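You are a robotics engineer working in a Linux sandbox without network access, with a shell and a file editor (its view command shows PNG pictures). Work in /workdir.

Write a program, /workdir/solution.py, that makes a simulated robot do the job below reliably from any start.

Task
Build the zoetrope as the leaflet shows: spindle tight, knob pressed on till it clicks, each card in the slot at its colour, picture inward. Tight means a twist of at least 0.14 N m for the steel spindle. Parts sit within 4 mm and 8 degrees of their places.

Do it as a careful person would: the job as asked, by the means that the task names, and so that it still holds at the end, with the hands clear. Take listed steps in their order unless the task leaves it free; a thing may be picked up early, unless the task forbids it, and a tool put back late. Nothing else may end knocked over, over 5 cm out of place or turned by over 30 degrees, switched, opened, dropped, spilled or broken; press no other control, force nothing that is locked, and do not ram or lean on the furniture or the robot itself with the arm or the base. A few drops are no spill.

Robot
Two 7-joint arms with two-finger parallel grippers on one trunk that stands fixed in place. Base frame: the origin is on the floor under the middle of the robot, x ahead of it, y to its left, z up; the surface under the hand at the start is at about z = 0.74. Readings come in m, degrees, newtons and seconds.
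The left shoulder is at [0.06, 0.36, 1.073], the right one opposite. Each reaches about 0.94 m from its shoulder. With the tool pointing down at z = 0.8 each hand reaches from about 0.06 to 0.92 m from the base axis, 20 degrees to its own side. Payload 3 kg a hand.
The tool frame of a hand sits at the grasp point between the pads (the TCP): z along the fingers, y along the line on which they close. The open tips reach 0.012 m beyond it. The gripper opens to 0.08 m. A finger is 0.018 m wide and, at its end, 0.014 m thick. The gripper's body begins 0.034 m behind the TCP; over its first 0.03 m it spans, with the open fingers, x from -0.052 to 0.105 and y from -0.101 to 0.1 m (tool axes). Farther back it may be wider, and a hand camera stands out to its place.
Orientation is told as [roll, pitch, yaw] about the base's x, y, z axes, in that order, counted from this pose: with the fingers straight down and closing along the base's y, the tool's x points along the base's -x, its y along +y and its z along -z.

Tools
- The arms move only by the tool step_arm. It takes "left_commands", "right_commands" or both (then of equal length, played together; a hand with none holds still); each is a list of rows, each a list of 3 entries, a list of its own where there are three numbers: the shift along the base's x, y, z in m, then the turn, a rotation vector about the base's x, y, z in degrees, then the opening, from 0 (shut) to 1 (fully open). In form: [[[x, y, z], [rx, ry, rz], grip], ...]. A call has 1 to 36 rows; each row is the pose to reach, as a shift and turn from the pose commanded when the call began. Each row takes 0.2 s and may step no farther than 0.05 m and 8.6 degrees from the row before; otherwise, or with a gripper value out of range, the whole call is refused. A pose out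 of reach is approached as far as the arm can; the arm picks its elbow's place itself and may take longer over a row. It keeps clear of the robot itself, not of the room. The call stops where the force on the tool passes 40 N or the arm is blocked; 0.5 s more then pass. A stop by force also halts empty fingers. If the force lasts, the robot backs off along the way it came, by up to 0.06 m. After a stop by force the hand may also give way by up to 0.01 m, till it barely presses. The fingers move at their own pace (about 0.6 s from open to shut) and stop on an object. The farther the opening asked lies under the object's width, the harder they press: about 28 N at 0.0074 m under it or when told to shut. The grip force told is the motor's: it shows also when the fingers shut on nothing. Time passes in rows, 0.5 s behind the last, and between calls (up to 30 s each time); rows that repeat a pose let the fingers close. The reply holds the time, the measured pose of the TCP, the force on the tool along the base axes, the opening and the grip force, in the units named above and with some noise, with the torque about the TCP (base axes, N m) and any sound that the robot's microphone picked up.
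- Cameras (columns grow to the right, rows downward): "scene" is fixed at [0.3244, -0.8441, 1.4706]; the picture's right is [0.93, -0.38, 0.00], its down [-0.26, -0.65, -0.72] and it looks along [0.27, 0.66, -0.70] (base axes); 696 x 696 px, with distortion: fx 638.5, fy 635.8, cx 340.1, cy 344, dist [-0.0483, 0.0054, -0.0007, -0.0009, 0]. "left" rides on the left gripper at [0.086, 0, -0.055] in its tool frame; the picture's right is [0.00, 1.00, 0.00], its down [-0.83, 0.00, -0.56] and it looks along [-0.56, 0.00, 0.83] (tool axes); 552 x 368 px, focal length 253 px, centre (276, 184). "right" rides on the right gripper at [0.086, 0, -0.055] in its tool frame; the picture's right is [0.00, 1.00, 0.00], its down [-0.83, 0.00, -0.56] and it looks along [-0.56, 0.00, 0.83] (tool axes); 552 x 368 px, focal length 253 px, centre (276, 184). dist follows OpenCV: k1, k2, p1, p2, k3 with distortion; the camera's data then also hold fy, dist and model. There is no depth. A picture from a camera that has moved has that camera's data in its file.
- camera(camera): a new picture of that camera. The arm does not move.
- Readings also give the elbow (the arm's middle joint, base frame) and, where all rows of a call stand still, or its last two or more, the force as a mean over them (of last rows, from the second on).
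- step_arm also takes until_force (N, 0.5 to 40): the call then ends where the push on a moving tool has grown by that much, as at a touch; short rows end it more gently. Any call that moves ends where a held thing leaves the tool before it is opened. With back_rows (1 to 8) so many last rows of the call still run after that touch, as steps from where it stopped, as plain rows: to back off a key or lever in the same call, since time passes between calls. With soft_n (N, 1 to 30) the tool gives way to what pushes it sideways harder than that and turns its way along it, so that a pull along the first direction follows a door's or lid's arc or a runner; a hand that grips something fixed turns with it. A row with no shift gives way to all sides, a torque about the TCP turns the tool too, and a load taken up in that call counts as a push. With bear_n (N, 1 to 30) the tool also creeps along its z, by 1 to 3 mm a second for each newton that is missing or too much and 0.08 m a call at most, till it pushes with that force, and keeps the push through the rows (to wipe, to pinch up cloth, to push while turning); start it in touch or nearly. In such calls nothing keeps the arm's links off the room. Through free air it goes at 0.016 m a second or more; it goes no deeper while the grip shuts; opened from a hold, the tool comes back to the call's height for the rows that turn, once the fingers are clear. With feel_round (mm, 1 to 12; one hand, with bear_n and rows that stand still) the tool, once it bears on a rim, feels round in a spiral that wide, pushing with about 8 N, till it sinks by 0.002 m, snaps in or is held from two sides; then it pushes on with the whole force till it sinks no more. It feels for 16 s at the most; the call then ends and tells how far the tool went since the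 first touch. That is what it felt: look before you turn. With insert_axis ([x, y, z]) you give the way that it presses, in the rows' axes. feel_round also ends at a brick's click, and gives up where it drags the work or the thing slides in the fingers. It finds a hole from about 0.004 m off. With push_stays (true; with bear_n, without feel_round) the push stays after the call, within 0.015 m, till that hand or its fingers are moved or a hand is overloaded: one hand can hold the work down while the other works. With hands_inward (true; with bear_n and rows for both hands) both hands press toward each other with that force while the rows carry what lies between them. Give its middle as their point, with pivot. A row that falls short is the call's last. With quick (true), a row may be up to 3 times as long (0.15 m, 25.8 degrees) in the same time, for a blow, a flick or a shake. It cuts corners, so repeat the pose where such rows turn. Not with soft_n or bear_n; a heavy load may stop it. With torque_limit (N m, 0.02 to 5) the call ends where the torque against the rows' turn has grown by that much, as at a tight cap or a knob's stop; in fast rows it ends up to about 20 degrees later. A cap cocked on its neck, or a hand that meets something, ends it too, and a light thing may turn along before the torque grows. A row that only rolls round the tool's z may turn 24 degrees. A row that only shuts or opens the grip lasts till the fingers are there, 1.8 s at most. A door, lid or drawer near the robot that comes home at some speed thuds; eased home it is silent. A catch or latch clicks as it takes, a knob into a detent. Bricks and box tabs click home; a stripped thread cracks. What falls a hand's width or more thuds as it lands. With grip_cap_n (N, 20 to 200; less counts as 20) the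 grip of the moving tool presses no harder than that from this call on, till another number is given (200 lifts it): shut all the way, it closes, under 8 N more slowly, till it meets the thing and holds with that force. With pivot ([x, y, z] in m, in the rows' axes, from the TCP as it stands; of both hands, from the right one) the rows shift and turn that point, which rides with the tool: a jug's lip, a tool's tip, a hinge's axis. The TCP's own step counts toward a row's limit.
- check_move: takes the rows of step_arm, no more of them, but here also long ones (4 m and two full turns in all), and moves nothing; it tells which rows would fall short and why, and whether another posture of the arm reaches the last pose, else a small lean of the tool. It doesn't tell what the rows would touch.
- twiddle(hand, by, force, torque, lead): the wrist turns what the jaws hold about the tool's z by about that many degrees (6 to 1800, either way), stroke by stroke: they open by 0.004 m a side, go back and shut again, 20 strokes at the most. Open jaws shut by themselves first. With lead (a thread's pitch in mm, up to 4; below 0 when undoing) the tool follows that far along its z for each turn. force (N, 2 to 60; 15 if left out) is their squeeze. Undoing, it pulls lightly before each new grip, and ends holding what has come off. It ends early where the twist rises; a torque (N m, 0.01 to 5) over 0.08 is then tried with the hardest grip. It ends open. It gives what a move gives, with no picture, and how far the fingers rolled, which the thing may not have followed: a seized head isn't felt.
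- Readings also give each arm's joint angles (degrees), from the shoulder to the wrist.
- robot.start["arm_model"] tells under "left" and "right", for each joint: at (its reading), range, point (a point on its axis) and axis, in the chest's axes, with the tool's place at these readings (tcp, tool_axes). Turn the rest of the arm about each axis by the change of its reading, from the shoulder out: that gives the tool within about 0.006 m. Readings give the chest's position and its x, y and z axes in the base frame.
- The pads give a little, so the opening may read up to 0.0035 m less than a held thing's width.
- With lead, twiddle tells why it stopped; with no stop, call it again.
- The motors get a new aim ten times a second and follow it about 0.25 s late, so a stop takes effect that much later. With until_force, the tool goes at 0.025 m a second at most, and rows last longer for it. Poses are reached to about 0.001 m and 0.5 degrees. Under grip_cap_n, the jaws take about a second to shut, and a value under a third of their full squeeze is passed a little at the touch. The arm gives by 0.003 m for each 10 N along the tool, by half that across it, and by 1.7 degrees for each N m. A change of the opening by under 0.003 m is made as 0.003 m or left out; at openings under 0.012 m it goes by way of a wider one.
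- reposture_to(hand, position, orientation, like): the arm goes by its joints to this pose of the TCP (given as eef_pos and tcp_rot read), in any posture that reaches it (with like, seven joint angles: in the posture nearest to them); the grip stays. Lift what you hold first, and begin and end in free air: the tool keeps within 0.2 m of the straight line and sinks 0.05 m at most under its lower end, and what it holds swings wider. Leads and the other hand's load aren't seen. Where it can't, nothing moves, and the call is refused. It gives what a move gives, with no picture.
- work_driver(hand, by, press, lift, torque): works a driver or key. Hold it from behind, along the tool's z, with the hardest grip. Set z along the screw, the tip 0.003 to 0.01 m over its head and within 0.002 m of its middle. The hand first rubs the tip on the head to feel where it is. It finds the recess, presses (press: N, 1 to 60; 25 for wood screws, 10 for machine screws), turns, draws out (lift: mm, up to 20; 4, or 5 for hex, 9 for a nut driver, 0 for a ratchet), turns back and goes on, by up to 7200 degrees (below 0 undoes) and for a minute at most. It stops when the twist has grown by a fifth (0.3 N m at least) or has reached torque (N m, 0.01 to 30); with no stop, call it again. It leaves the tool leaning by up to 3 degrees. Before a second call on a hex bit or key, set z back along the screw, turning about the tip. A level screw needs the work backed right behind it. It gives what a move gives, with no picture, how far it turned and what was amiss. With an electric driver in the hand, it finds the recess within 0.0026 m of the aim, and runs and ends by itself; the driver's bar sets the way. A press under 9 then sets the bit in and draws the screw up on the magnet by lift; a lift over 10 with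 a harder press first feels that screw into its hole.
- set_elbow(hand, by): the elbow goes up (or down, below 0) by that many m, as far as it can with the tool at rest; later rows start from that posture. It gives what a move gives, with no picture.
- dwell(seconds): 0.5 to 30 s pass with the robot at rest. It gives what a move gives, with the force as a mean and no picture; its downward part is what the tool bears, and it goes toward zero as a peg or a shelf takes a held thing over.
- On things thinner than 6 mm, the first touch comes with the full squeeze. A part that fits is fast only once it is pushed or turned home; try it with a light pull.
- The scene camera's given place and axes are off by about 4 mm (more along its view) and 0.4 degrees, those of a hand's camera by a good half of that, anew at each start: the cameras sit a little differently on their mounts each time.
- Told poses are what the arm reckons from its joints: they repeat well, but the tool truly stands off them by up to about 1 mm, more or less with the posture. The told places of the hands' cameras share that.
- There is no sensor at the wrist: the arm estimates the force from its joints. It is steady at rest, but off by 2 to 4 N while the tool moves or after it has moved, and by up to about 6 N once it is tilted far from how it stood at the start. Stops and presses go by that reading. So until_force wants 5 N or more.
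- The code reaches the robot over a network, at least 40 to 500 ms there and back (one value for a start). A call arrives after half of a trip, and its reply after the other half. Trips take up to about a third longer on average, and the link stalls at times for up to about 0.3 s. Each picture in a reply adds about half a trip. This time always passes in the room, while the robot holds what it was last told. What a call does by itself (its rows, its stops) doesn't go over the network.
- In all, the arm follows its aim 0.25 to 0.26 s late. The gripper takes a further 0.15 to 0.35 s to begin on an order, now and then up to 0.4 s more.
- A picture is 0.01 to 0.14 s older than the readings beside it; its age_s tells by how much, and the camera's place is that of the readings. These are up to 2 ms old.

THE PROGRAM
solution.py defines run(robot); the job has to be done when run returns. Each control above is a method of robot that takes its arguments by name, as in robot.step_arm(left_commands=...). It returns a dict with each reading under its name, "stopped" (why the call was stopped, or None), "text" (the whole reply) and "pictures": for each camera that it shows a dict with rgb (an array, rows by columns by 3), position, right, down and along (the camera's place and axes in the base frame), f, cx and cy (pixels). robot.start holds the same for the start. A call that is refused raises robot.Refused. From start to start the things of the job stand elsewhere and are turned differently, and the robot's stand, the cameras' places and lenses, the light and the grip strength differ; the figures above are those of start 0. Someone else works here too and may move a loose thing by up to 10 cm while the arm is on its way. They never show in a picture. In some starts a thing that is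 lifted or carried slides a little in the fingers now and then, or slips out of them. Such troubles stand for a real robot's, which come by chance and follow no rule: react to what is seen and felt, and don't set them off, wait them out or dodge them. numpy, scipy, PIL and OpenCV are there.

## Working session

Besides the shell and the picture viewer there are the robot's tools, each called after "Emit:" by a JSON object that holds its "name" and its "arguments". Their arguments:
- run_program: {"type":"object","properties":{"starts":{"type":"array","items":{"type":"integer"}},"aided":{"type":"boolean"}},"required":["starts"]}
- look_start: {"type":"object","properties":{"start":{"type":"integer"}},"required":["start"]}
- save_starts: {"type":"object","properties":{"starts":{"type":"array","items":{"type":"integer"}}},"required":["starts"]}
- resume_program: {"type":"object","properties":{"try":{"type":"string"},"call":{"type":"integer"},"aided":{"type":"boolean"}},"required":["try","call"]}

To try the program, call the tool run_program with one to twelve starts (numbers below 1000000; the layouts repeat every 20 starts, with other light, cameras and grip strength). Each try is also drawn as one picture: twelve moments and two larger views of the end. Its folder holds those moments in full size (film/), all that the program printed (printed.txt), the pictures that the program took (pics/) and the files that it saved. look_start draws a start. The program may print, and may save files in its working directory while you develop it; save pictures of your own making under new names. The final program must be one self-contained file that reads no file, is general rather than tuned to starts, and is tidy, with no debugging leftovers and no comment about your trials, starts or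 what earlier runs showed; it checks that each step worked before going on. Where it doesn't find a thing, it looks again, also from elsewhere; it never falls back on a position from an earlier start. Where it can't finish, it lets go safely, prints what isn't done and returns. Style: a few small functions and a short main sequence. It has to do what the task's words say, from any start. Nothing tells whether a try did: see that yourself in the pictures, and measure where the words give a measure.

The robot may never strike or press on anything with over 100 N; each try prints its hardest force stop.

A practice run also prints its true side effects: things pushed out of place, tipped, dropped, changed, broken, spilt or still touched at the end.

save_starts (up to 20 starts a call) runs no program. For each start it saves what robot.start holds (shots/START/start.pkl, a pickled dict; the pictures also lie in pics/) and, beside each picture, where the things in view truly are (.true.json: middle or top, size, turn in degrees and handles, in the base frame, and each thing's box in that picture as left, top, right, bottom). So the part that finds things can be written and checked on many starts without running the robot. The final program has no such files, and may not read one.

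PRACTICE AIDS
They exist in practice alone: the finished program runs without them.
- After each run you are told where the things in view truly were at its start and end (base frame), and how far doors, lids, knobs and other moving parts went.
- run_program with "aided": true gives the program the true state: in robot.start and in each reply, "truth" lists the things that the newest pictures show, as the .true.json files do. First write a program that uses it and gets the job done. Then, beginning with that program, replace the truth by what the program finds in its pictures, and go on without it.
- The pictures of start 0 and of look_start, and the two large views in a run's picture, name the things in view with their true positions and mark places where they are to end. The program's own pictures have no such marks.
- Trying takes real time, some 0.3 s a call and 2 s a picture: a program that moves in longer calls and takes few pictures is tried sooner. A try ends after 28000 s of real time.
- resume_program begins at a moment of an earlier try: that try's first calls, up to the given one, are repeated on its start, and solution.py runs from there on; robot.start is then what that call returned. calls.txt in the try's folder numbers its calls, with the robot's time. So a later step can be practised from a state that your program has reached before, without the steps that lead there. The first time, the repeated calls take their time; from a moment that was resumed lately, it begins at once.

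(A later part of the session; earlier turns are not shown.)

```bash
cd /workdir; cat runs/032_start1/log.txt | cut -c1-270
```

```text
      swing 2 r [ 0.38 -0.38  0.99] [ -3 -36   0 165   0  50  -3] park
      swing 4 l [0.38 0.38 0.99] [ -4 -36   0 165   0  50  -4] park
left hand would fall short: row 1 (row 1: the arm would meet the robot's body; short by 0.017 m and 0.0 degrees; another posture of the arm reaches the last pose)
left hand would fall short: row 1 (row 1: joint 2, 4 at its end (1 is at the shoulder); short by 0.385 m and 0.0 degrees; no clear posture reaches the last pose from here)
H 0 0 left hand would fall short: row 1 (row 1: joint 4 at its end (1 is at the shoulder); short by 0.418 m and 102.0 degrees; no clear posture reaches the last pose from here)
H 0 -30 left hand would fall short: row 1 (row 1: joint 4 at its end (1 is at the shoulder); short by 0.402 m and 85.0 degrees; no clear posture reaches the last pose from here)
H 0 -45 left hand would fall short: row 1 (row 1: joint 4 at its end (1 is at the shoulder); short by 0.394 m and 79.0 degrees; no clear posture reaches the last pose from here)
H 0 -60 left hand would fall short: row 1 (row 1: joint 4 at its end (1 is at the shoulder); short by 0.378 m and 72.0 degrees; no clear posture reaches the last pose from here)
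H 0.1 0 left hand would fall short: row 1 (row 1: joint 4 at its end (1 is at the shoulder); short by 0.355 m and 101.0 degrees; no clear posture reaches the last pose from here)
H 0.1 -30 left hand would fall short: row 1 (row 1: joint 4 at its end (1 is at the shoulder); short by 0.342 m and 85.0 degrees; no clear posture reaches the last pose from here)
H 0.1 -45 left hand would fall short: row 1 (row 1: joint 4 at its end (1 is at the shoulder); short by 0.334 m and 78.0 degrees; no clear posture reaches the last pose from here)
H 0.1 -60 left hand would fall short: row 1 (row 1: joint 4 at its end (1 is at the shoulder); short by 0.321 m and 72.0 degrees; no clear posture reaches the last pose from here)
H 0.2 0 left hand would fall short: row 1 (row 1: joint 4 at its end (1 is at the shoulder); short by 0.305 m and 101.0 degrees; no clear posture reaches the last pose from here)
H 0.2 -30 left hand would fall short: row 1 (row 1: joint 4 at its end (1 is at the shoulder); short by 0.293 m and 84.0 degrees; no clear posture reaches the last pose from here)
H 0.2 -45 left hand would fall short: row 1 (row 1: joint 4 at its end (1 is at the shoulder); short by 0.286 m and 78.0 degrees; no clear posture reaches the last pose from here)
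H 0.2 -60 left hand would fall short: row 1 (row 1: joint 4 at its end (1 is at the shoulder); short by 0.272 m and 70.0 degrees; no clear posture reaches the last pose from here)
H 0.3 0 left hand would fall short: row 1 (row 1: joint 4 at its end (1 is at the shoulder); short by 0.272 m and 101.0 degrees; no clear posture reaches the last pose from here)
H 0.3 -30 left hand would fall short: row 1 (row 1: joint 4 at its end (1 is at the shoulder); short by 0.261 m and 84.0 degrees; no clear posture reaches the last pose from here)
H 0.3 -45 left hand would fall short: row 1 (row 1: joint 4 at its end (1 is at the shoulder); short by 0.249 m and 76.0 degrees; no clear posture reaches the last pose from here)
H 0.3 -60 left hand would fall short: row 1 (row 1: joint 4 at its end (1 is at the shoulder); short by 0.234 m and 68.0 degrees; no clear posture reaches the last pose from here)
H 0.4 0 left hand would fall short: row 1 (row 1: joint 4 at its end (1 is at the shoulder); short by 0.259 m and 99.0 degrees; no clear posture reaches the last pose from here)
H 0.4 -30 left hand would fall short: row 1 (row 1: joint 4 at its end (1 is at the shoulder); short by 0.246 m and 82.0 degrees; no clear posture reaches the last pose from here)
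H 0.4 -45 left hand would fall short: row 1 (row 1: joint 4 at its end (1 is at the shoulder); short by 0.233 m and 74.0 degrees; no clear posture reaches the last pose from here)
H 0.4 -60 left hand would fall short: row 1 (row 1: joint 4 at its end (1 is at the shoulder); short by 0.208 m and 62.0 degrees; no clear posture reaches the last pose from here)
H 0.5 0 left hand would fall short: row 1 (row 1: joint 4 at its end (1 is at the shoulder); short by 0.275 m and 98.0 degrees; no clear posture reaches the last pose from here)
H 0.5 -30 left hand would fall short: row 1 (row 1: joint 4 at its end (1 is at the shoulder); short by 0.255 m and 79.0 degrees; no clear posture reaches the last pose from here; it does with the tool turned by [0.0, 0.0, -30.0] degrees about the base axes)
H 0.5 -45 left hand would fall short: row 1 (row 1: joint 4 at its end (1 is at the shoulder); short by 0.218 m and 63.0 degrees; no clear posture reaches the last pose from here; it does with the tool turned by [0.0, 0.0, -15.0] degrees about the base axes)
H 0.5 -60 left hand would fall short: row 1 (row 1: the arm would meet the robot's body; short by 0.018 m and 5.0 degrees; another posture of the arm reaches the last pose)
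V 0 every row is in reach
V 0.1 every row is in reach
V 0.2 left hand would fall short: row 1 (row 1: joint 4 at its end (1 is at the shoulder); short by 0.193 m and 17.0 degrees; another posture of the arm reaches the last pose)
V 0.3 left hand would fall short: row 1 (row 1: joint 2, 4 at its end (1 is at the shoulder); short by 0.175 m and 18.0 degrees; no clear posture reaches the last pose from here; it does with the tool turned by [-8.0, 29.0, 0.0] degrees about the base axes)
V 0.4 left hand would fall short: row 1 (row 1: joint 2, 4 at its end (1 is at the shoulder); short by 0.168 m and 18.0 degrees; no clear posture reaches the last pose from here; it does with the tool turned by [-13.0, 7.0, 0.0] degrees about the base axes)
V 0.5 left hand would fall short: row 1 (row 1: joint 2, 4 at its end (1 is at the shoulder); short by 0.165 m and 16.0 degrees; another posture of the arm reaches the last pose)
end 5.6 36 24.38226556777954
```

```bash
cd /workdir; ls; wc -l sol/*.py; cat sol/00_head.py sol/10_arm.py
```

```text
__pycache__
dev
pics
runs
shots
sol
sol_ctx5
solution.py
start0
v
   32 sol/00_head.py
  171 sol/10_arm.py
   63 sol/20_view.py
  194 sol/30_shapes.py
  177 sol/40_find.py
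  195 sol/50_bench.py
  230 sol/60_hands.py
  242 sol/70_steps.py
   53 sol/90_main.py
 1357 total
"""Builds the zoetrope: spindle, brass ring, dish, knob, then the twelve cards.

Every part is found and measured with the hands' cameras, by fitting its outline to the pictures.
Lengths are in metres and angles in degrees; a tool's orientation is (yaw, pitch, roll).
"""
from collections import namedtuple
from contextlib import suppress
from copy import copy

import cv2
import numpy as np
from scipy.optimize import least_squares, linear_sum_assignment
from scipy.spatial.transform import Rotation

UP = np.array([0.0, 0.0, 1.0])
TABLE, BOARD, RACK_TOP = 0.74, 0.758, 0.83  # heights of the table, the boards and the racked cards
SEATS = {"spindle": 0.781, "ring": 0.793, "dish": 0.798, "knob": 0.838, "card": 0.887}  # origins' heights when built
SPINDLE_TIP, THREAD, PITCH, SLOT_RING = 0.84, 0.0085, 0.00125, 0.079
COLOURS = {  # in the leaflet's order, which is the dots' order clockwise; as L, a, b
    "red": (48, 59, 34), "orange": (64, 33, 57), "yellow": (82, -5, 73), "green": (51, -42, 30),
    "teal": (55, -29, -10), "blue": (40, 18, -53), "purple": (43, 39, -43), "pink": (74, 36, -5),
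    "brown": (38, 15, 23), "grey": (61, -1, -3), "white": (89, 0, 0), "black": (23, 0, -2)}
TONES = np.array(list(COLOURS.values()), float)
PICTURE = 19  # the least difference in hue between a card and its picture
FEED = 105  # the heading, from the dish's middle, of the slot that is being filled
CAMERA = np.array([0.0856, 0.0, -0.0546])  # in the tool frame
SIGHT = np.array([-0.5619, 0.0, 0.8272])
FINGER = [(0.0005, 0.0105), (0.014, 0.0105), (0.017, -0.008), (0.028, -0.028), (0.028, -0.045), (0.0005, -0.045)]


class Mishap(Exception):
    """A step did not go as it should; it may be tried again."""


def frame(yaw, pitch=0.0, roll=0.0):
    """Tool axes (columns) for the given angles; a pitch over 0 raises the camera's side."""
    turn = Rotation.from_euler("ZYX", [yaw, pitch, roll], degrees=True)
    return turn.as_matrix() @ np.diag([-1.0, 1.0, -1.0])


def heading(vector):
    return np.degrees(np.arctan2(vector[1], vector[0]))


def wrapped(angle, middle=0.0):
    return middle + (angle - middle + 180) % 360 - 180


class Arm:
    """One arm: tracks its commanded pose, its camera's mount and what it holds."""

    def __init__(self, robot, side):
        self.robot, self.side, self.queue = robot, side, []
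        self.sign = 1 if side == "right" else -1
        self.shoulder = np.array([0.06, -0.36 * self.sign, 1.073])
        self.mount, self.shifts = np.zeros(6), []
        self.held, self.looks, self.grip_width, self.clicked = None, None, 0.0, False
        self.read(robot.start)
        self.pos, self.rot, self.gap = self.tcp, self.axes, self.width
        self.ang = np.array(robot.start[side + "_tcp_rot"][::-1], float)

    def read(self, reply):
        get = lambda name: np.array(reply[f"{self.side}_{name}"], float)
        self.reply, self.width = reply, float(get("width"))
        self.tcp, self.axes = get("eef_pos"), frame(*get("tcp_rot")[::-1])
        self.force, self.torque, self.joints = get("contact_force"), get("ft_torque"), get("joint angles")
        self.clicked |= any("heard" in line and "snap" in line for line in reply.get("text", "").splitlines())

    def easy_yaw(self, pos):
        """The yaw at which the wrist is in the middle of its range; it turns 160 degrees either way."""
        return heading(pos - self.shoulder) + 45 * self.sign

    def spare(self, pos, ang=(0.0,)):
        """How much farther than to this pose the arm could stretch."""
        along = frame(*ang)[:, 2]
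        wrist = pos - 0.207 * along - self.shoulder
        return 0.719 - np.hypot(np.linalg.norm(np.cross(wrist, along)) - 0.088, wrist @ along)

    def plan(self, pos=None, ang=None, gap=None, step=0.045, turn=8.3, hold=0):
        """Queue a straight leg that speeds up and slows down over two rows."""
        pos0, ang0, gap0 = self.queue[-1] if self.queue else (self.pos, self.ang, self.gap)
        pos = pos0 if pos is None else np.array(pos, float)
        ang = ang0 if ang is None else np.r_[ang, 0.0, 0.0][:3]
        gap = gap0 if gap is None else gap
        length = max(np.linalg.norm(pos - pos0) / step, np.linalg.norm(ang - ang0) / turn)
        for count in range(1, 999):
            share = np.minimum(np.minimum(np.arange(count), np.arange(count)[::-1]) + 1.0, 3.0)
            if length * share.max() <= share.sum():
                break
        for s in np.r_[np.cumsum(share) / share.sum(), np.ones(hold)]:
            self.queue.append((pos0 + s * (pos - pos0), ang0 + s * (ang - ang0), gap))
        return self

    def play(self, **options):
        """Send the queued rows. Tells whether they ended at a touch; any other stop is a mishap."""
        queue, self.queue = self.queue, []
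        while queue:
            count = 1
            while count < min(36, len(queue)) and np.linalg.norm(queue[count][1] - self.ang) < 175:
                count += 1
            part, queue, start = queue[:count], queue[count:], self.pos
            rows = [[list(pos - self.pos),
                     list(Rotation.from_matrix(frame(*ang) @ self.rot.T).as_rotvec(degrees=True)),
                     float(np.clip(gap / 0.08, 0, 1))] for pos, ang, gap in part]
            self.read(self.robot.step_arm(**{self.side + "_commands": rows}, **options))
            self.pos, self.ang, self.gap = part[-1]
            self.rot, stopped = frame(*self.ang), self.reply["stopped"]
            if stopped and "row's line" in stopped:
                way = unit(self.pos - start)
                self.pos = start + way * (way @ (self.tcp - start))
                return True
            if stopped or any(key.startswith(self.side + " hand out of reach") for key in self.reply):
                short = np.linalg.norm(self.pos - self.tcp) > 0.004 or np.linalg.norm(self.rot - self.axes) > 0.07
                self.halt([ang for _, ang, _ in part])
                if (stopped or short) and "feel_round" not in options:
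                    raise Mishap(f"the {self.side} arm " + (stopped or "does not reach"))
        return False

    def halt(self, guesses):
        """After a stop the commanded pose is the measured one; its angles are near one of the guesses."""
        miss = lambda ang: (frame(*ang) - self.axes).ravel()
        near = min(guesses, key=lambda ang: np.linalg.norm(miss(ang)))
        self.pos, self.rot, self.ang = self.tcp, self.axes, least_squares(miss, near).x

    def move(self, pos=None, ang=None, gap=None, step=0.045, turn=8.3, hold=0, **options):
        return self.plan(pos, ang, gap, step, turn, hold).play(**options)

    def resync(self):
        """In free air the commanded pose is the measured one, but for the motors' small error."""
        miss, twist = self.tcp - self.pos, Rotation.from_matrix(self.axes @ self.rot.T).as_rotvec()
        self.pos = self.pos + miss * (1.0 if np.linalg.norm(miss) > 0.0013 else 0.3)
        self.rot = Rotation.from_rotvec(twist * (1.0 if np.linalg.norm(twist) > 0.018 else 0.3)).as_matrix() @ self.rot

    def free(self, pos=None, ang=None, gap=None, step=0.045, turn=8.3):
        """A straight move that ends in free air."""
        self.move(pos, ang, gap, step, turn, hold=1)
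        self.resync()

    def swing(self, pos, ang):
        """Go by the joints to a pose high over the table, in the arm's natural posture."""
        bearing, ang = heading(pos - self.shoulder), np.r_[ang, 0.0, 0.0][:3]
        like = [bearing * self.sign, 20, 0, 120, 0, 50, (bearing - ang[0]) * self.sign]
        self.read(self.robot.reposture_to(hand=self.side, position=list(pos), orientation=list(ang[::-1]), like=like))
        self.pos, self.rot, self.ang = self.tcp, self.axes, ang
        if self.reply["stopped"]:
            roll, pitch, yaw = self.reply[self.side + "_tcp_rot"]
            self.halt([[wrapped(yaw, heading(self.tcp - self.shoulder) - self.joints[6] * self.sign), pitch, roll]])
            raise Mishap(f"the {self.side} arm " + self.reply["stopped"])

    def unwind(self, twist=80):
        """Bring the arm back to its natural posture if its upper part has twisted out of it."""
        if abs(self.joints[2]) > twist:
            self.free([*self.pos[:2], max(self.pos[2], 1.03)])
            with suppress(self.robot.Refused):
                self.swing(self.pos, self.ang)

    def go(self, pos, ang, gap=None, over=0.92):
        """Travel: up to a safe height, across and down."""
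        ang = np.r_[ang, 0.0, 0.0][:3]
        if np.linalg.norm((pos - self.pos)[:2]) > 0.015 or np.linalg.norm(ang - self.ang) > 15:
            self.unwind()
            if self.pos[2] < over - 0.005:
                self.plan([*self.pos[:2], over])
            if pos[2] < over - 0.005:
                self.plan([*pos[:2], over], ang, gap)
        self.free(pos, ang, gap)

    def circle(self, middle, turn):
        """Go slowly round an upright axis, the tool turning along."""
        for angle in np.r_[np.linspace(0, turn, int(abs(turn) / 3) + 2), turn]:
            self.queue.append((middle + turned(angle) @ (self.pos - middle), self.ang + [angle, 0, 0], self.gap))
        self.play()

    def touch(self, pos, force=6.0):
        """Move slowly and straight till the tool meets something; tells whether it did."""
        return self.move(pos, step=0.005, until_force=force)

    def jaws(self, gap, **options):
        self.move(gap=gap, **options)

    def park(self):
        self.free([*self.pos[:2], max(self.pos[2], 0.99)])
        self.swing(np.array([0.38, -0.38 * self.sign, 0.99]), [0])

    def look(self):
        return View(self, self.robot.camera(camera=self.side)["pictures"][self.side])

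    def look_at(self, point, yaw, pitch, distance):
        """Aim the camera at a point, more aslant if the arm does not reach otherwise."""
        place = lambda: point - frame(yaw, pitch) @ (CAMERA + distance * SIGHT)
        while pitch > -20 and self.spare(place(), (yaw, pitch)) < 0.015:
            pitch -= 5
        self.go(place(), (yaw, pitch), over=0.86)
        return self.look()

    def in_tool(self, part):
        """A part's pose in the tool frame, centred between the pads."""
        return Part(part.shape, (part.pos - self.tcp) @ self.axes * [1, 0, 1], self.axes.T @ part.rot, part.score)

    def carried(self, part=None):
        """The held part, or another pose in the tool frame, in the base frame."""
        part = part or self.held
        return Part(part.shape, self.tcp + self.axes @ part.pos, self.axes @ part.rot)
```

```bash
cd /workdir; cat sol/20_view.py sol/30_shapes.py sol/40_find.py
```

```text
class View:
    """A picture of a hand's camera, with its pose and without the hand's own fingers."""

    def __init__(self, arm, picture):
        self.arm, self.focal = arm, picture["f"]
        self.middle = np.array([picture["cx"], picture["cy"]]) - 0.5
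        arm.shifts.append(picture["position"] - arm.tcp - arm.axes @ CAMERA)
        self.told = np.array(picture["position"], float)
        self.axes = Rotation.from_matrix(np.array([picture[key] for key in ("right", "down", "along")]).T).as_matrix()
        self.lab = cv2.cvtColor(np.float32(picture["rgb"]) / 255, cv2.COLOR_RGB2Lab)
        self.clear, self.fields, self.mount = np.ones(self.lab.shape[:2], np.float32), {}, None
        fingers = [[[x, side * (arm.width / 2 + y), z] for x in (-0.009, 0.009) for y, z in FINGER] for side in (-1, 1)]
        self.clear = self.without(arm.tcp + np.array(fingers) @ arm.axes.T).clear

    def without(self, bodies):
        """The picture with what some convex bodies hide left out."""
        view, clear = copy(self), self.clear.copy()
        for points in bodies:
            cv2.fillConvexPoly(clear, cv2.convexHull(np.int32(self.project(points).clip(-9999, 9999).round())), 0)
        view.clear, view.fields = cv2.erode(clear, np.ones((5, 5)), borderValue=0), {}
        return view

    @property
    def eye(self):
        """The camera's place, with its mount's error and its offset from the tool's readings taken out."""
        if self.mount is not self.arm.mount:
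            self.mount = self.arm.mount
            self.place = self.told - np.mean(self.arm.shifts[:12], axis=0) + self.axes @ self.mount[:3]
            self.rot = self.axes @ Rotation.from_rotvec(self.mount[3:]).as_matrix()
        return self.place

    def project(self, points):
        local = (points - self.eye) @ self.rot
        return self.focal * local[..., :2] / np.maximum(local[..., 2:], 0.001) + self.middle

    def normals(self, points, tangents):
        """Unit normals, in the picture, of the curves through the points."""
        along = self.project(points + 0.0001 * tangents) - self.project(points)
        return unit(along[..., ::-1] * [1, -1])

    def grain(self, blur):
        """The direction of the edge at each pixel, as a double angle, as long as it is distinct."""
        if blur not in self.fields:
            smooth = cv2.GaussianBlur(self.lab, (0, 0), blur)
            dy, dx = np.gradient(smooth, axis=(0, 1))
            xx, yy, xy = (dx * dx).sum(2), (dy * dy).sum(2), (dx * dy).sum(2)
            weight = self.clear / (xx + yy + 3 * np.median(xx + yy) + 0.5 / blur ** 2)
            self.fields[blur] = np.dstack([(xx - yy) * weight, 2 * xy * weight])
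        return self.fields[blur]


def unit(vectors):
    return vectors / np.maximum(np.linalg.norm(vectors, axis=-1, keepdims=True), 1e-12)


def sample(image, pixels):
    """Values of an image at an array of pixel places; zero outside it."""
    flat = np.float32(pixels).reshape(-1, 2)
    rows = np.resize(flat, (len(flat) // 1024 + 1, 1024, 2))
    values = cv2.remap(image, rows, None, cv2.INTER_LINEAR).reshape(rows.shape[0] * 1024, -1)
    return values[:len(flat)].reshape(pixels.shape[:-1] + image.shape[2:])


def circle(radius, height, middle=(0.0, 0.0)):
    """Points and tangents of a level circle."""
    angle = np.linspace(0, 2 * np.pi, int(np.clip(radius * 3000, 8, 96)), endpoint=False)
    cos, sin = np.cos(angle), np.sin(angle)
    return np.c_[middle[0] + radius * cos, middle[1] + radius * sin, height + 0 * cos, -sin, cos, 0 * cos]


def line(start, end):
    """Points and tangents of a straight edge."""
    start, end = np.array(start, float), np.array(end, float)
    count = int(np.linalg.norm(end - start) / 0.002) + 1
    share = (np.arange(count)[:, None] + 0.5) / count
    return np.c_[start + share * (end - start), np.tile(unit(end - start), (count, 1))]


def slot_side(index):
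    """From the dish's middle toward the dot and slot of a colour, in the dish's frame."""
    angle = np.radians(-30.0 * index)
    return np.array([np.cos(angle), np.sin(angle), 0.0])


class Turned:
    """A turned part: its profile as (radius, height) in mm from the bottom up, and further rims."""

    def __init__(self, name, width, profile, rims=()):
        self.name, self.width = name, width
        self.profile, self.rims = np.array(profile) / 1000, np.array(rims) / 1000
        self.radius = self.profile[:, 0].max()

    def outline(self, eye):
        """The edges that show from the eye, in the part's own frame."""
        radius, height = self.profile.T
        faces = unit(np.diff(self.profile, axis=0)[:, ::-1] * [1, -1])
        reach, side = np.hypot(*eye[:2]), np.arctan2(eye[1], eye[0])
        edges = [circle(*rim) for rim in self.rims]
        for k in range(1, len(radius) - 1):
            rim = circle(radius[k], height[k])
            sight = np.c_[rim[:, :2] @ eye[:2] / radius[k] - radius[k], eye[2] - rim[:, 2]]
            sharp = faces[k - 1] @ faces[k] < 0.6
            edges.append(rim[sharp | ((sight @ faces[k - 1] > 0) != (sight @ faces[k] > 0))])
        for k in np.flatnonzero(faces[:, 0] > 0.01):
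            cos = (radius[k] - faces[k, 1] / faces[k, 0] * (eye[2] - height[k])) / (reach + 1e-9)
            for angle in side + np.arccos(cos) * np.array([-1, 1]) if abs(cos) < 1 else ():
                edges.append(line(*[[r * np.cos(angle), r * np.sin(angle), z] for r, z in self.profile[k:k + 2]]))
        edges = np.vstack(edges)
        ray = edges[:, None, :3] + unit(eye - edges[:, :3])[:, None] * np.geomspace(0.001, 0.13, 40)[:, None]
        wall = np.interp(ray[..., 2], height + 1e-7 * np.arange(len(height)), radius)
        return edges[(np.hypot(ray[..., 0], ray[..., 1]) > wall - 0.0003).all(1)]

    def hull(self):
        """Points all over the part."""
        sides = np.vstack([line([*a, 0], [*b, 0]) for a, b in zip(self.profile, self.profile[1:])])
        return np.vstack([circle(r, z)[::2, :3] for r, z in sides[::2, :2]])


class Dish:
    """The dish, told by its twelve dots and the top of its hub; its origin is under its middle."""
    name, width, radius = "dish", 0.03, 0.088

    def outline(self, eye):
        return np.vstack([circle(0.01, 0.0055, 0.056 * slot_side(k)) for k in range(12)] + [circle(0.015, 0.0295)])

    def hull(self):
        return np.vstack([circle(r, z)[:, :3] for r, z in [(0.088, 0.018), (0.076, 0.018), (0.015, 0.03)]])


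class Card:
    """A card: its origin is in its top edge, y runs along that edge and the picture faces -x."""
    name, width, radius = "card", 0.002, 0.018

    def outline(self, eye):
        face = 0.001 * np.sign(eye[0])
        edges = [line([x, -0.018, 0], [x, 0.018, 0]) for x in (-face, face)]
        for y in (-0.018, 0.018):
            shown = (-face, face) if eye[1] / y > 1 else (face,)
            edges += [line([x, y, -0.07], [x, y, 0]) for x in shown] + [line([-face, y, 0], [face, y, 0])]
        return np.vstack(edges)

    def hull(self):
        return self.outline(np.array([-1.0, 0.0, 0.0]))[::2, :3]


class Rack:
    """The cards' rack: a board with twelve slots. Its origin is amid them, and the pictures face -x."""
    name, radius = "rack", 0.2
    slots = np.array([[x, y, 0.0] for x in (-0.099, -0.033, 0.033, 0.099) for y in (-0.072, 0.0, 0.072)])
    corners = np.array([[-0.1425, -0.125, 0], [0.1585, -0.125, 0], [0.1585, 0.125, 0], [-0.1425, 0.125, 0]])

    def outline(self, eye):
        edges = [line(slot + [x, -0.018, 0], slot + [x, 0.018, 0]) for slot in self.slots for x in (-0.0014, 0.0014)]
        for start, end in zip(self.corners, np.roll(self.corners, -1, 0)):
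            levels = (0, TABLE - BOARD) if np.cross(end - start, eye - start)[2] < 0 else (0,)
            edges += [line(start + level * UP, end + level * UP) for level in levels]
        return np.vstack(edges)[::4]

    def hull(self):
        return area(self.corners[:2, 0], self.corners[1:3, 1], 0, 0.003)


FOOT = Turned("foot", 0.04, [(0, 4.5), (65, 4.5), (65, 12), (20, 24.4), (20, 34), (0, 34)], [(4.1, 34)])
SPINDLE = Turned("spindle", 0.008, [(0, -16.5), (3.9, -16.5), (3.9, -6.3), (14.1, -6.3), (14.1, 6.3), (3.9, 6.3),
                                    (3.9, 58.4), (0, 58.4)])
RING = Turned("ring", 0.024, [(0, -5), (11, -5), (12, -4), (12, 4), (11, 5), (0, 5)],
              [(4.5, -5), (4.5, 5), (11, -5), (11, 5)])
KNOB = Turned("knob", 0.024, [(0, -9), (9.4, -9), (11.8, -5.7), (11.8, 2.7), (9.6, 7.6), (0, 7.6)],
              [(4.2, -9), (9.4, -9)])
DISH, CARD, RACK = Dish(), Card(), Rack()


class Part:
    """A shape at a pose, with how well the pictures bear it out (0 to 1)."""

    def __init__(self, shape, pos, rot=np.eye(3), score=0.0):
        self.shape, self.pos, self.rot, self.score = shape, np.array(pos, float), rot, score
        self.axis = rot[:, 2]

    def at(self, local):
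        return self.pos + np.asarray(local) @ self.rot.T

    def outline(self, view):
        edges = self.shape.outline((view.eye - self.pos) @ self.rot)
        return self.at(edges[:, :3]), edges[:, 3:] @ self.rot.T


def grid(span, step):
    steps = np.arange(-round(span / step), round(span / step) + 1) * step
    return np.stack(np.meshgrid(steps, steps, [0.0], indexing="ij"), -1).reshape(-1, 3)


def scan(part, views, shifts, blur=1.5):
    """The part at that one of the shifts where the pictures' edges agree best with its outline."""
    total, seen, count = np.zeros(len(shifts)), 1e-6, 0
    for view in views:
        points, tangents = part.outline(view)
        nx, ny = view.normals(points, tangents).T
        lengths = np.linalg.norm(np.cross(tangents, unit(points - view.eye)), axis=1)
        pixels = view.project(points + shifts[:, None])
        total += (sample(view.grain(blur), pixels) * np.c_[nx * nx - ny * ny, 2 * nx * ny]).sum(2) @ lengths
        seen += sample(view.clear, pixels) @ lengths
        count = max(count, lengths.sum())
    scores = total / (seen + 0.25 * count)
    return Part(part.shape, part.pos + shifts[scores.argmax()], part.rot, scores.max())


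def nearest_edges(view, points, tangents, reach):
    """For outline points: the picture's best edge across each, its normal and its weight."""
    pixels, normals = view.project(points), view.normals(points, tangents)
    steps = np.arange(-reach - 1.5, reach + 1.6, 0.5)
    across = pixels[:, None] + steps[:, None] * normals[:, None]
    tones = sum(sample(view.lab, across + side * normals[:, None, ::-1] * [1, -1]) for side in (-1, 0, 1)) / 3
    slope = np.linalg.norm(tones[:, 4:] - tones[:, :-4], axis=2)
    tops = (slope[:, 1:-1] >= slope[:, :-2]) & (slope[:, 1:-1] > slope[:, 2:])
    merit = tops * np.sqrt(slope[:, 1:-1]) * np.exp(-(steps[3:-3] / reach) ** 2)
    pick = merit.argmax(1) + 1
    low, top, high = (slope[np.arange(len(pick)), pick + k] for k in (-1, 0, 1))
    offset = steps[pick + 2] + np.clip(0.25 * (high - low) / np.maximum(2 * top - low - high, 1e-6), -1, 1)
    weight = (merit.max(1) > 0) * np.minimum(top / 12, 1) * (sample(view.clear, pixels) > 0.99)
    return pixels + offset[:, None] * normals, normals, weight


def fit(part, views, spread, axes=np.eye(3), calibrate=None, reaches=(6, 4, 3, 2, 2)):
    """Bring the part's outline onto the edges in the pictures.

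    spread tells how far it may shift and turn along the axes; with calibrate, that arm's camera
    mount is fitted too.
    """
    spread = np.r_[spread[:3], np.radians(spread[3:]), [0.003] * 3, [0.008] * 3]
    free = np.flatnonzero(spread[:12 if calibrate else 6])

    def posed(values):
        change = np.zeros(12)
        change[free] = values * spread[free]
        if calibrate:
            calibrate.mount = change[6:]
        turn = Rotation.from_rotvec(axes @ change[3:6]).as_matrix()
        return Part(part.shape, part.pos + axes @ change[:3], turn @ part.rot)

    def misses(values):
        moved = posed(values)
        rows = [((view.project(moved.at(local)) - pixels) * normals).sum(1) * weight
                for view, local, pixels, normals, weight in matches]
        rows = np.concatenate(rows) / (0.25 * reach)
        return np.r_[np.sign(rows) * np.sqrt(np.log1p(rows ** 2)), values]

    values = np.zeros(len(free))
    for reach in reaches:
        now, matches = posed(values), []
        for view in views:
            points, tangents = now.outline(view)
            matches.append((view, (points - now.pos) @ now.rot, *nearest_edges(view, points, tangents, reach)))
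        values = least_squares(misses, values, method="lm", xtol=1e-4, ftol=1e-4).x
    return scan(posed(values), views, grid(0, 1), blur=1.0)


def turned(yaw, tilt=0.0):
    """A part's axes: its own axis tilted from the vertical toward the heading yaw."""
    return Rotation.from_euler("ZY", [yaw, tilt], degrees=True).as_matrix()


def area(xs, ys, height, step):
    return np.stack(np.meshgrid(np.arange(*xs, step), np.arange(*ys, step), [height]), -1).reshape(-1, 3)


def apart(a, b):
    """Distance on the level."""
    return np.linalg.norm((a - b)[..., :2], axis=-1)


def blurred(image, sigma):
    return cv2.GaussianBlur(np.float32(image), (0, 0), sigma)


def redness(view, sigma=2):
    return blurred(view.lab[..., 1] / (view.lab[..., 0] + 20), sigma)


def yellowness(view, sigma=2):
    return blurred((view.lab[..., 2] - 0.5 * abs(view.lab[..., 1])) / (view.lab[..., 0] + 20), sigma)


def glitter(view):
    """High where edges of all directions meet on something small and colourless."""
    grain = view.grain(1.0)
    mixed = blurred(np.linalg.norm(grain, axis=2), 5) - np.linalg.norm(blurred(grain, 5), axis=2)
    mixed *= blurred(np.hypot(view.lab[..., 1], view.lab[..., 2]) < 16, 4)
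    return mixed - blurred(mixed, 25)


def from_above(views, measure, points, rank=0.5):
    """A measure of the pictures at points in space, at that rank among the views that see each."""
    values = []
    for view in views:
        pixels = view.project(points)
        values.append(np.where(sample(view.clear, pixels) > 0.99, sample(measure(view), pixels), np.inf))
    values = np.sort(values, axis=0)
    chosen = np.int32(np.maximum(np.isfinite(values).sum(0) - 1, 0) * rank)
    return np.nan_to_num(np.take_along_axis(values, chosen[None], 0)[0], posinf=0.0)


def facing(views, point, count=3):
    """The nearest views that show a point; the nearest of all, if none does."""
    views = sorted(views, key=lambda view: np.linalg.norm(view.eye - point))
    seeing = [view for view in views if sample(view.clear, view.project(point + grid(0.01, 0.01))).mean() > 0.6]
    return seeing[:count] or views[:1]


def ranked(parts):
    return sorted(parts, key=lambda part: -part.score)


def standing(part):
    return abs(part.axis[2]) > 0.9


def refit(part, views):
    """Fit a part at rest, keeping what its rest settles."""
    if not standing(part):
        return fit(part, views, [0.004, 0.004, 0.0007, 8, 8, 8])
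    if part.shape is CARD:
        return fit(part, views, [0.003, 0.003, 0, 0, 1.5, 2], part.rot)
    return fit(part, views, [0.004, 0.004, 0, 0, 0, 4 * (part.shape in (DISH, RACK))])


def follow(part, views, span=0.006):
    """The part as the pictures show it now, if it is within a span of where it was."""
    return refit(scan(part, views, grid(span, 0.001)), views)


def rests(shape):
    """The ways a small part can come to rest: the height of its origin and its axes."""
    if shape is SPINDLE:
        lying = [(TABLE + 0.015, 101), (TABLE + 0.015, 78), (BOARD + 0.015, 101)]
        return [(BOARD + 0.007, turned(0))] + [(z, turned(yaw, tilt)) for z, tilt in lying for yaw in range(0, 360, 12)]
    flat = [(0.005, turned(0))] if shape is RING else [(0.009, turned(0)), (0.009, turned(0, 180))]
    on_edge = [(0.012, turned(yaw, 90)) for yaw in range(0, 180, 15)]
    return [(level + z, rot) for level in (TABLE, BOARD) for z, rot in flat + on_edge]


def spot_small(shape, views, points, others, count=6):
    """Finds of the spindle, ring or knob among the points and off the other parts, the best first."""
    values = from_above(views, {SPINDLE: glitter, RING: yellowness, KNOB: redness}[shape], points)
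    for other in others:
        values[apart(points, other.pos) < other.shape.radius + 0.003 + abs(other.pos[2] - BOARD) / 2] = 0
    finds, highest = [], values.max()
    while len(finds) < count and values.max() > 0.4 * highest:
        spot, value = points[values.argmax()], values.max()
        values[apart(points, spot) < 0.02] = 0
        near = facing(views, spot)
        trials = ranked(scan(Part(shape, [*spot[:2], z], rot), near, grid(0.012, 0.002), 2.0) for z, rot in rests(shape))
        finds.append(ranked(refit(trial, near) for trial in trials[:4])[0])
        if shape is not SPINDLE:
            finds[-1].score *= min(1.0, value / 0.5) ** 2
    return ranked(finds)


def spot_foot(views, points):
    red = from_above(views, lambda view: redness(view, 12), points)
    foot = Part(FOOT, [*points[red.argmax()][:2], TABLE])
    views = facing(views, foot.pos)
    return follow(scan(foot, views, grid(0.051, 0.003), 2.5), views, 0.003)


def spot_dish(views, points, level):
    """The dish on a level: the place and turn at which its ring of dots shows their colours."""
    ring = np.array([0.056 * slot_side(k / 6) for k in range(72)])
    places = np.c_[points[:, :2], np.full(len(points), level + 0.0055)][:, None] + ring
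    tones, weights = 0.0, 1e-6
    for view in views:
        pixels = view.project(places)
        clear = sample(view.clear, pixels)[..., None]
        tones, weights = tones + clear * sample(view.lab, pixels), weights + clear
    tones = (tones / weights)[:, (np.arange(72)[:, None] + 6 * np.arange(12)) % 72]
    tones -= tones.mean(2, keepdims=True)
    match = np.einsum("pykc,kc->py", tones, TONES - TONES.mean(0)) / (np.sqrt((tones ** 2).sum((2, 3))) + 50)
    place, turn = np.unravel_index(match.argmax(), match.shape)
    dish = Part(DISH, [*points[place][:2], level], turned(-5.0 * turn))
    return follow(dish, facing(views, dish.pos))


def spot_wood(views, points):
    """The points that lie on the wooden boards."""
    values = from_above(views, lambda view: yellowness(view, 0.7), points, rank=0.0)
    return points[values > np.percentile(values, [30, 95]).mean()]


def spot_rack(views, near):
    trials = ranked(scan(Part(RACK, [*near, BOARD], turned(yaw)), views, grid(0.2, 0.008), 4.0)
                    for yaw in range(-40, 41, 4))
    return ranked(follow(trial, views) for trial in trials[:3])[0]


def racked(rack, index):
    """A card as it stands in a slot of the rack."""
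    return Part(CARD, rack.at(RACK.slots[index]) + (RACK_TOP - BOARD) * UP, rack.rot)


def slot_of(dish, colour):
    """The card of a colour as it is to stand in the dish, its picture inward."""
    side = dish.rot @ slot_side(list(COLOURS).index(colour))
    return Part(CARD, np.r_[(dish.pos + SLOT_RING * side)[:2], SEATS["card"]], turned(heading(side)))


def card_patch(card, view, top, bottom):
    """The tones of a card's face between two depths under its top edge."""
    across, down = np.meshgrid(np.linspace(-0.012, 0.012, 12), np.linspace(-top, -bottom, 8))
    return sample(view.lab, view.project(card.at(np.c_[0 * down.ravel(), across.ravel(), down.ravel()])))


def card_tone(card, views):
    """A card's colour, freed of the light on it by the white of its picture."""
    tones = []
    for view in facing(views, card.pos - 0.03 * UP):
        colour = np.median(card_patch(card, view, 0.01, 0.03), axis=0)
        white = np.percentile(card_patch(card, view, 0.044, 0.06)[:, 0], 75)
        tones.append((colour + [16, 0, 0]) * np.clip(102 / (white + 16), 0.8, 1.5) - [16, 0, 0])
    return np.median(tones, axis=0)


def picture(card, view):
    """How much the lower half of the face that is turned to the camera differs in hue; the back is plain."""
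    plain = np.median(card_patch(card, view, 0.01, 0.03), axis=0)
    return np.linalg.norm((card_patch(card, view, 0.042, 0.064) - plain)[:, 1:], axis=1).max()


def name_cards(cards, views, colours):
    """Give each of the colours the key of the card that suits it."""
    tones = np.reshape([card_tone(card, views) for card in cards.values()], (-1, 1, 3))
    cost = np.linalg.norm(tones - np.reshape([COLOURS[colour] for colour in colours], (-1, 3)), axis=2)
    return {colours[j]: list(cards)[i] for i, j in zip(*linear_sum_assignment(cost ** 2)) if cost[i, j] < 40}
```

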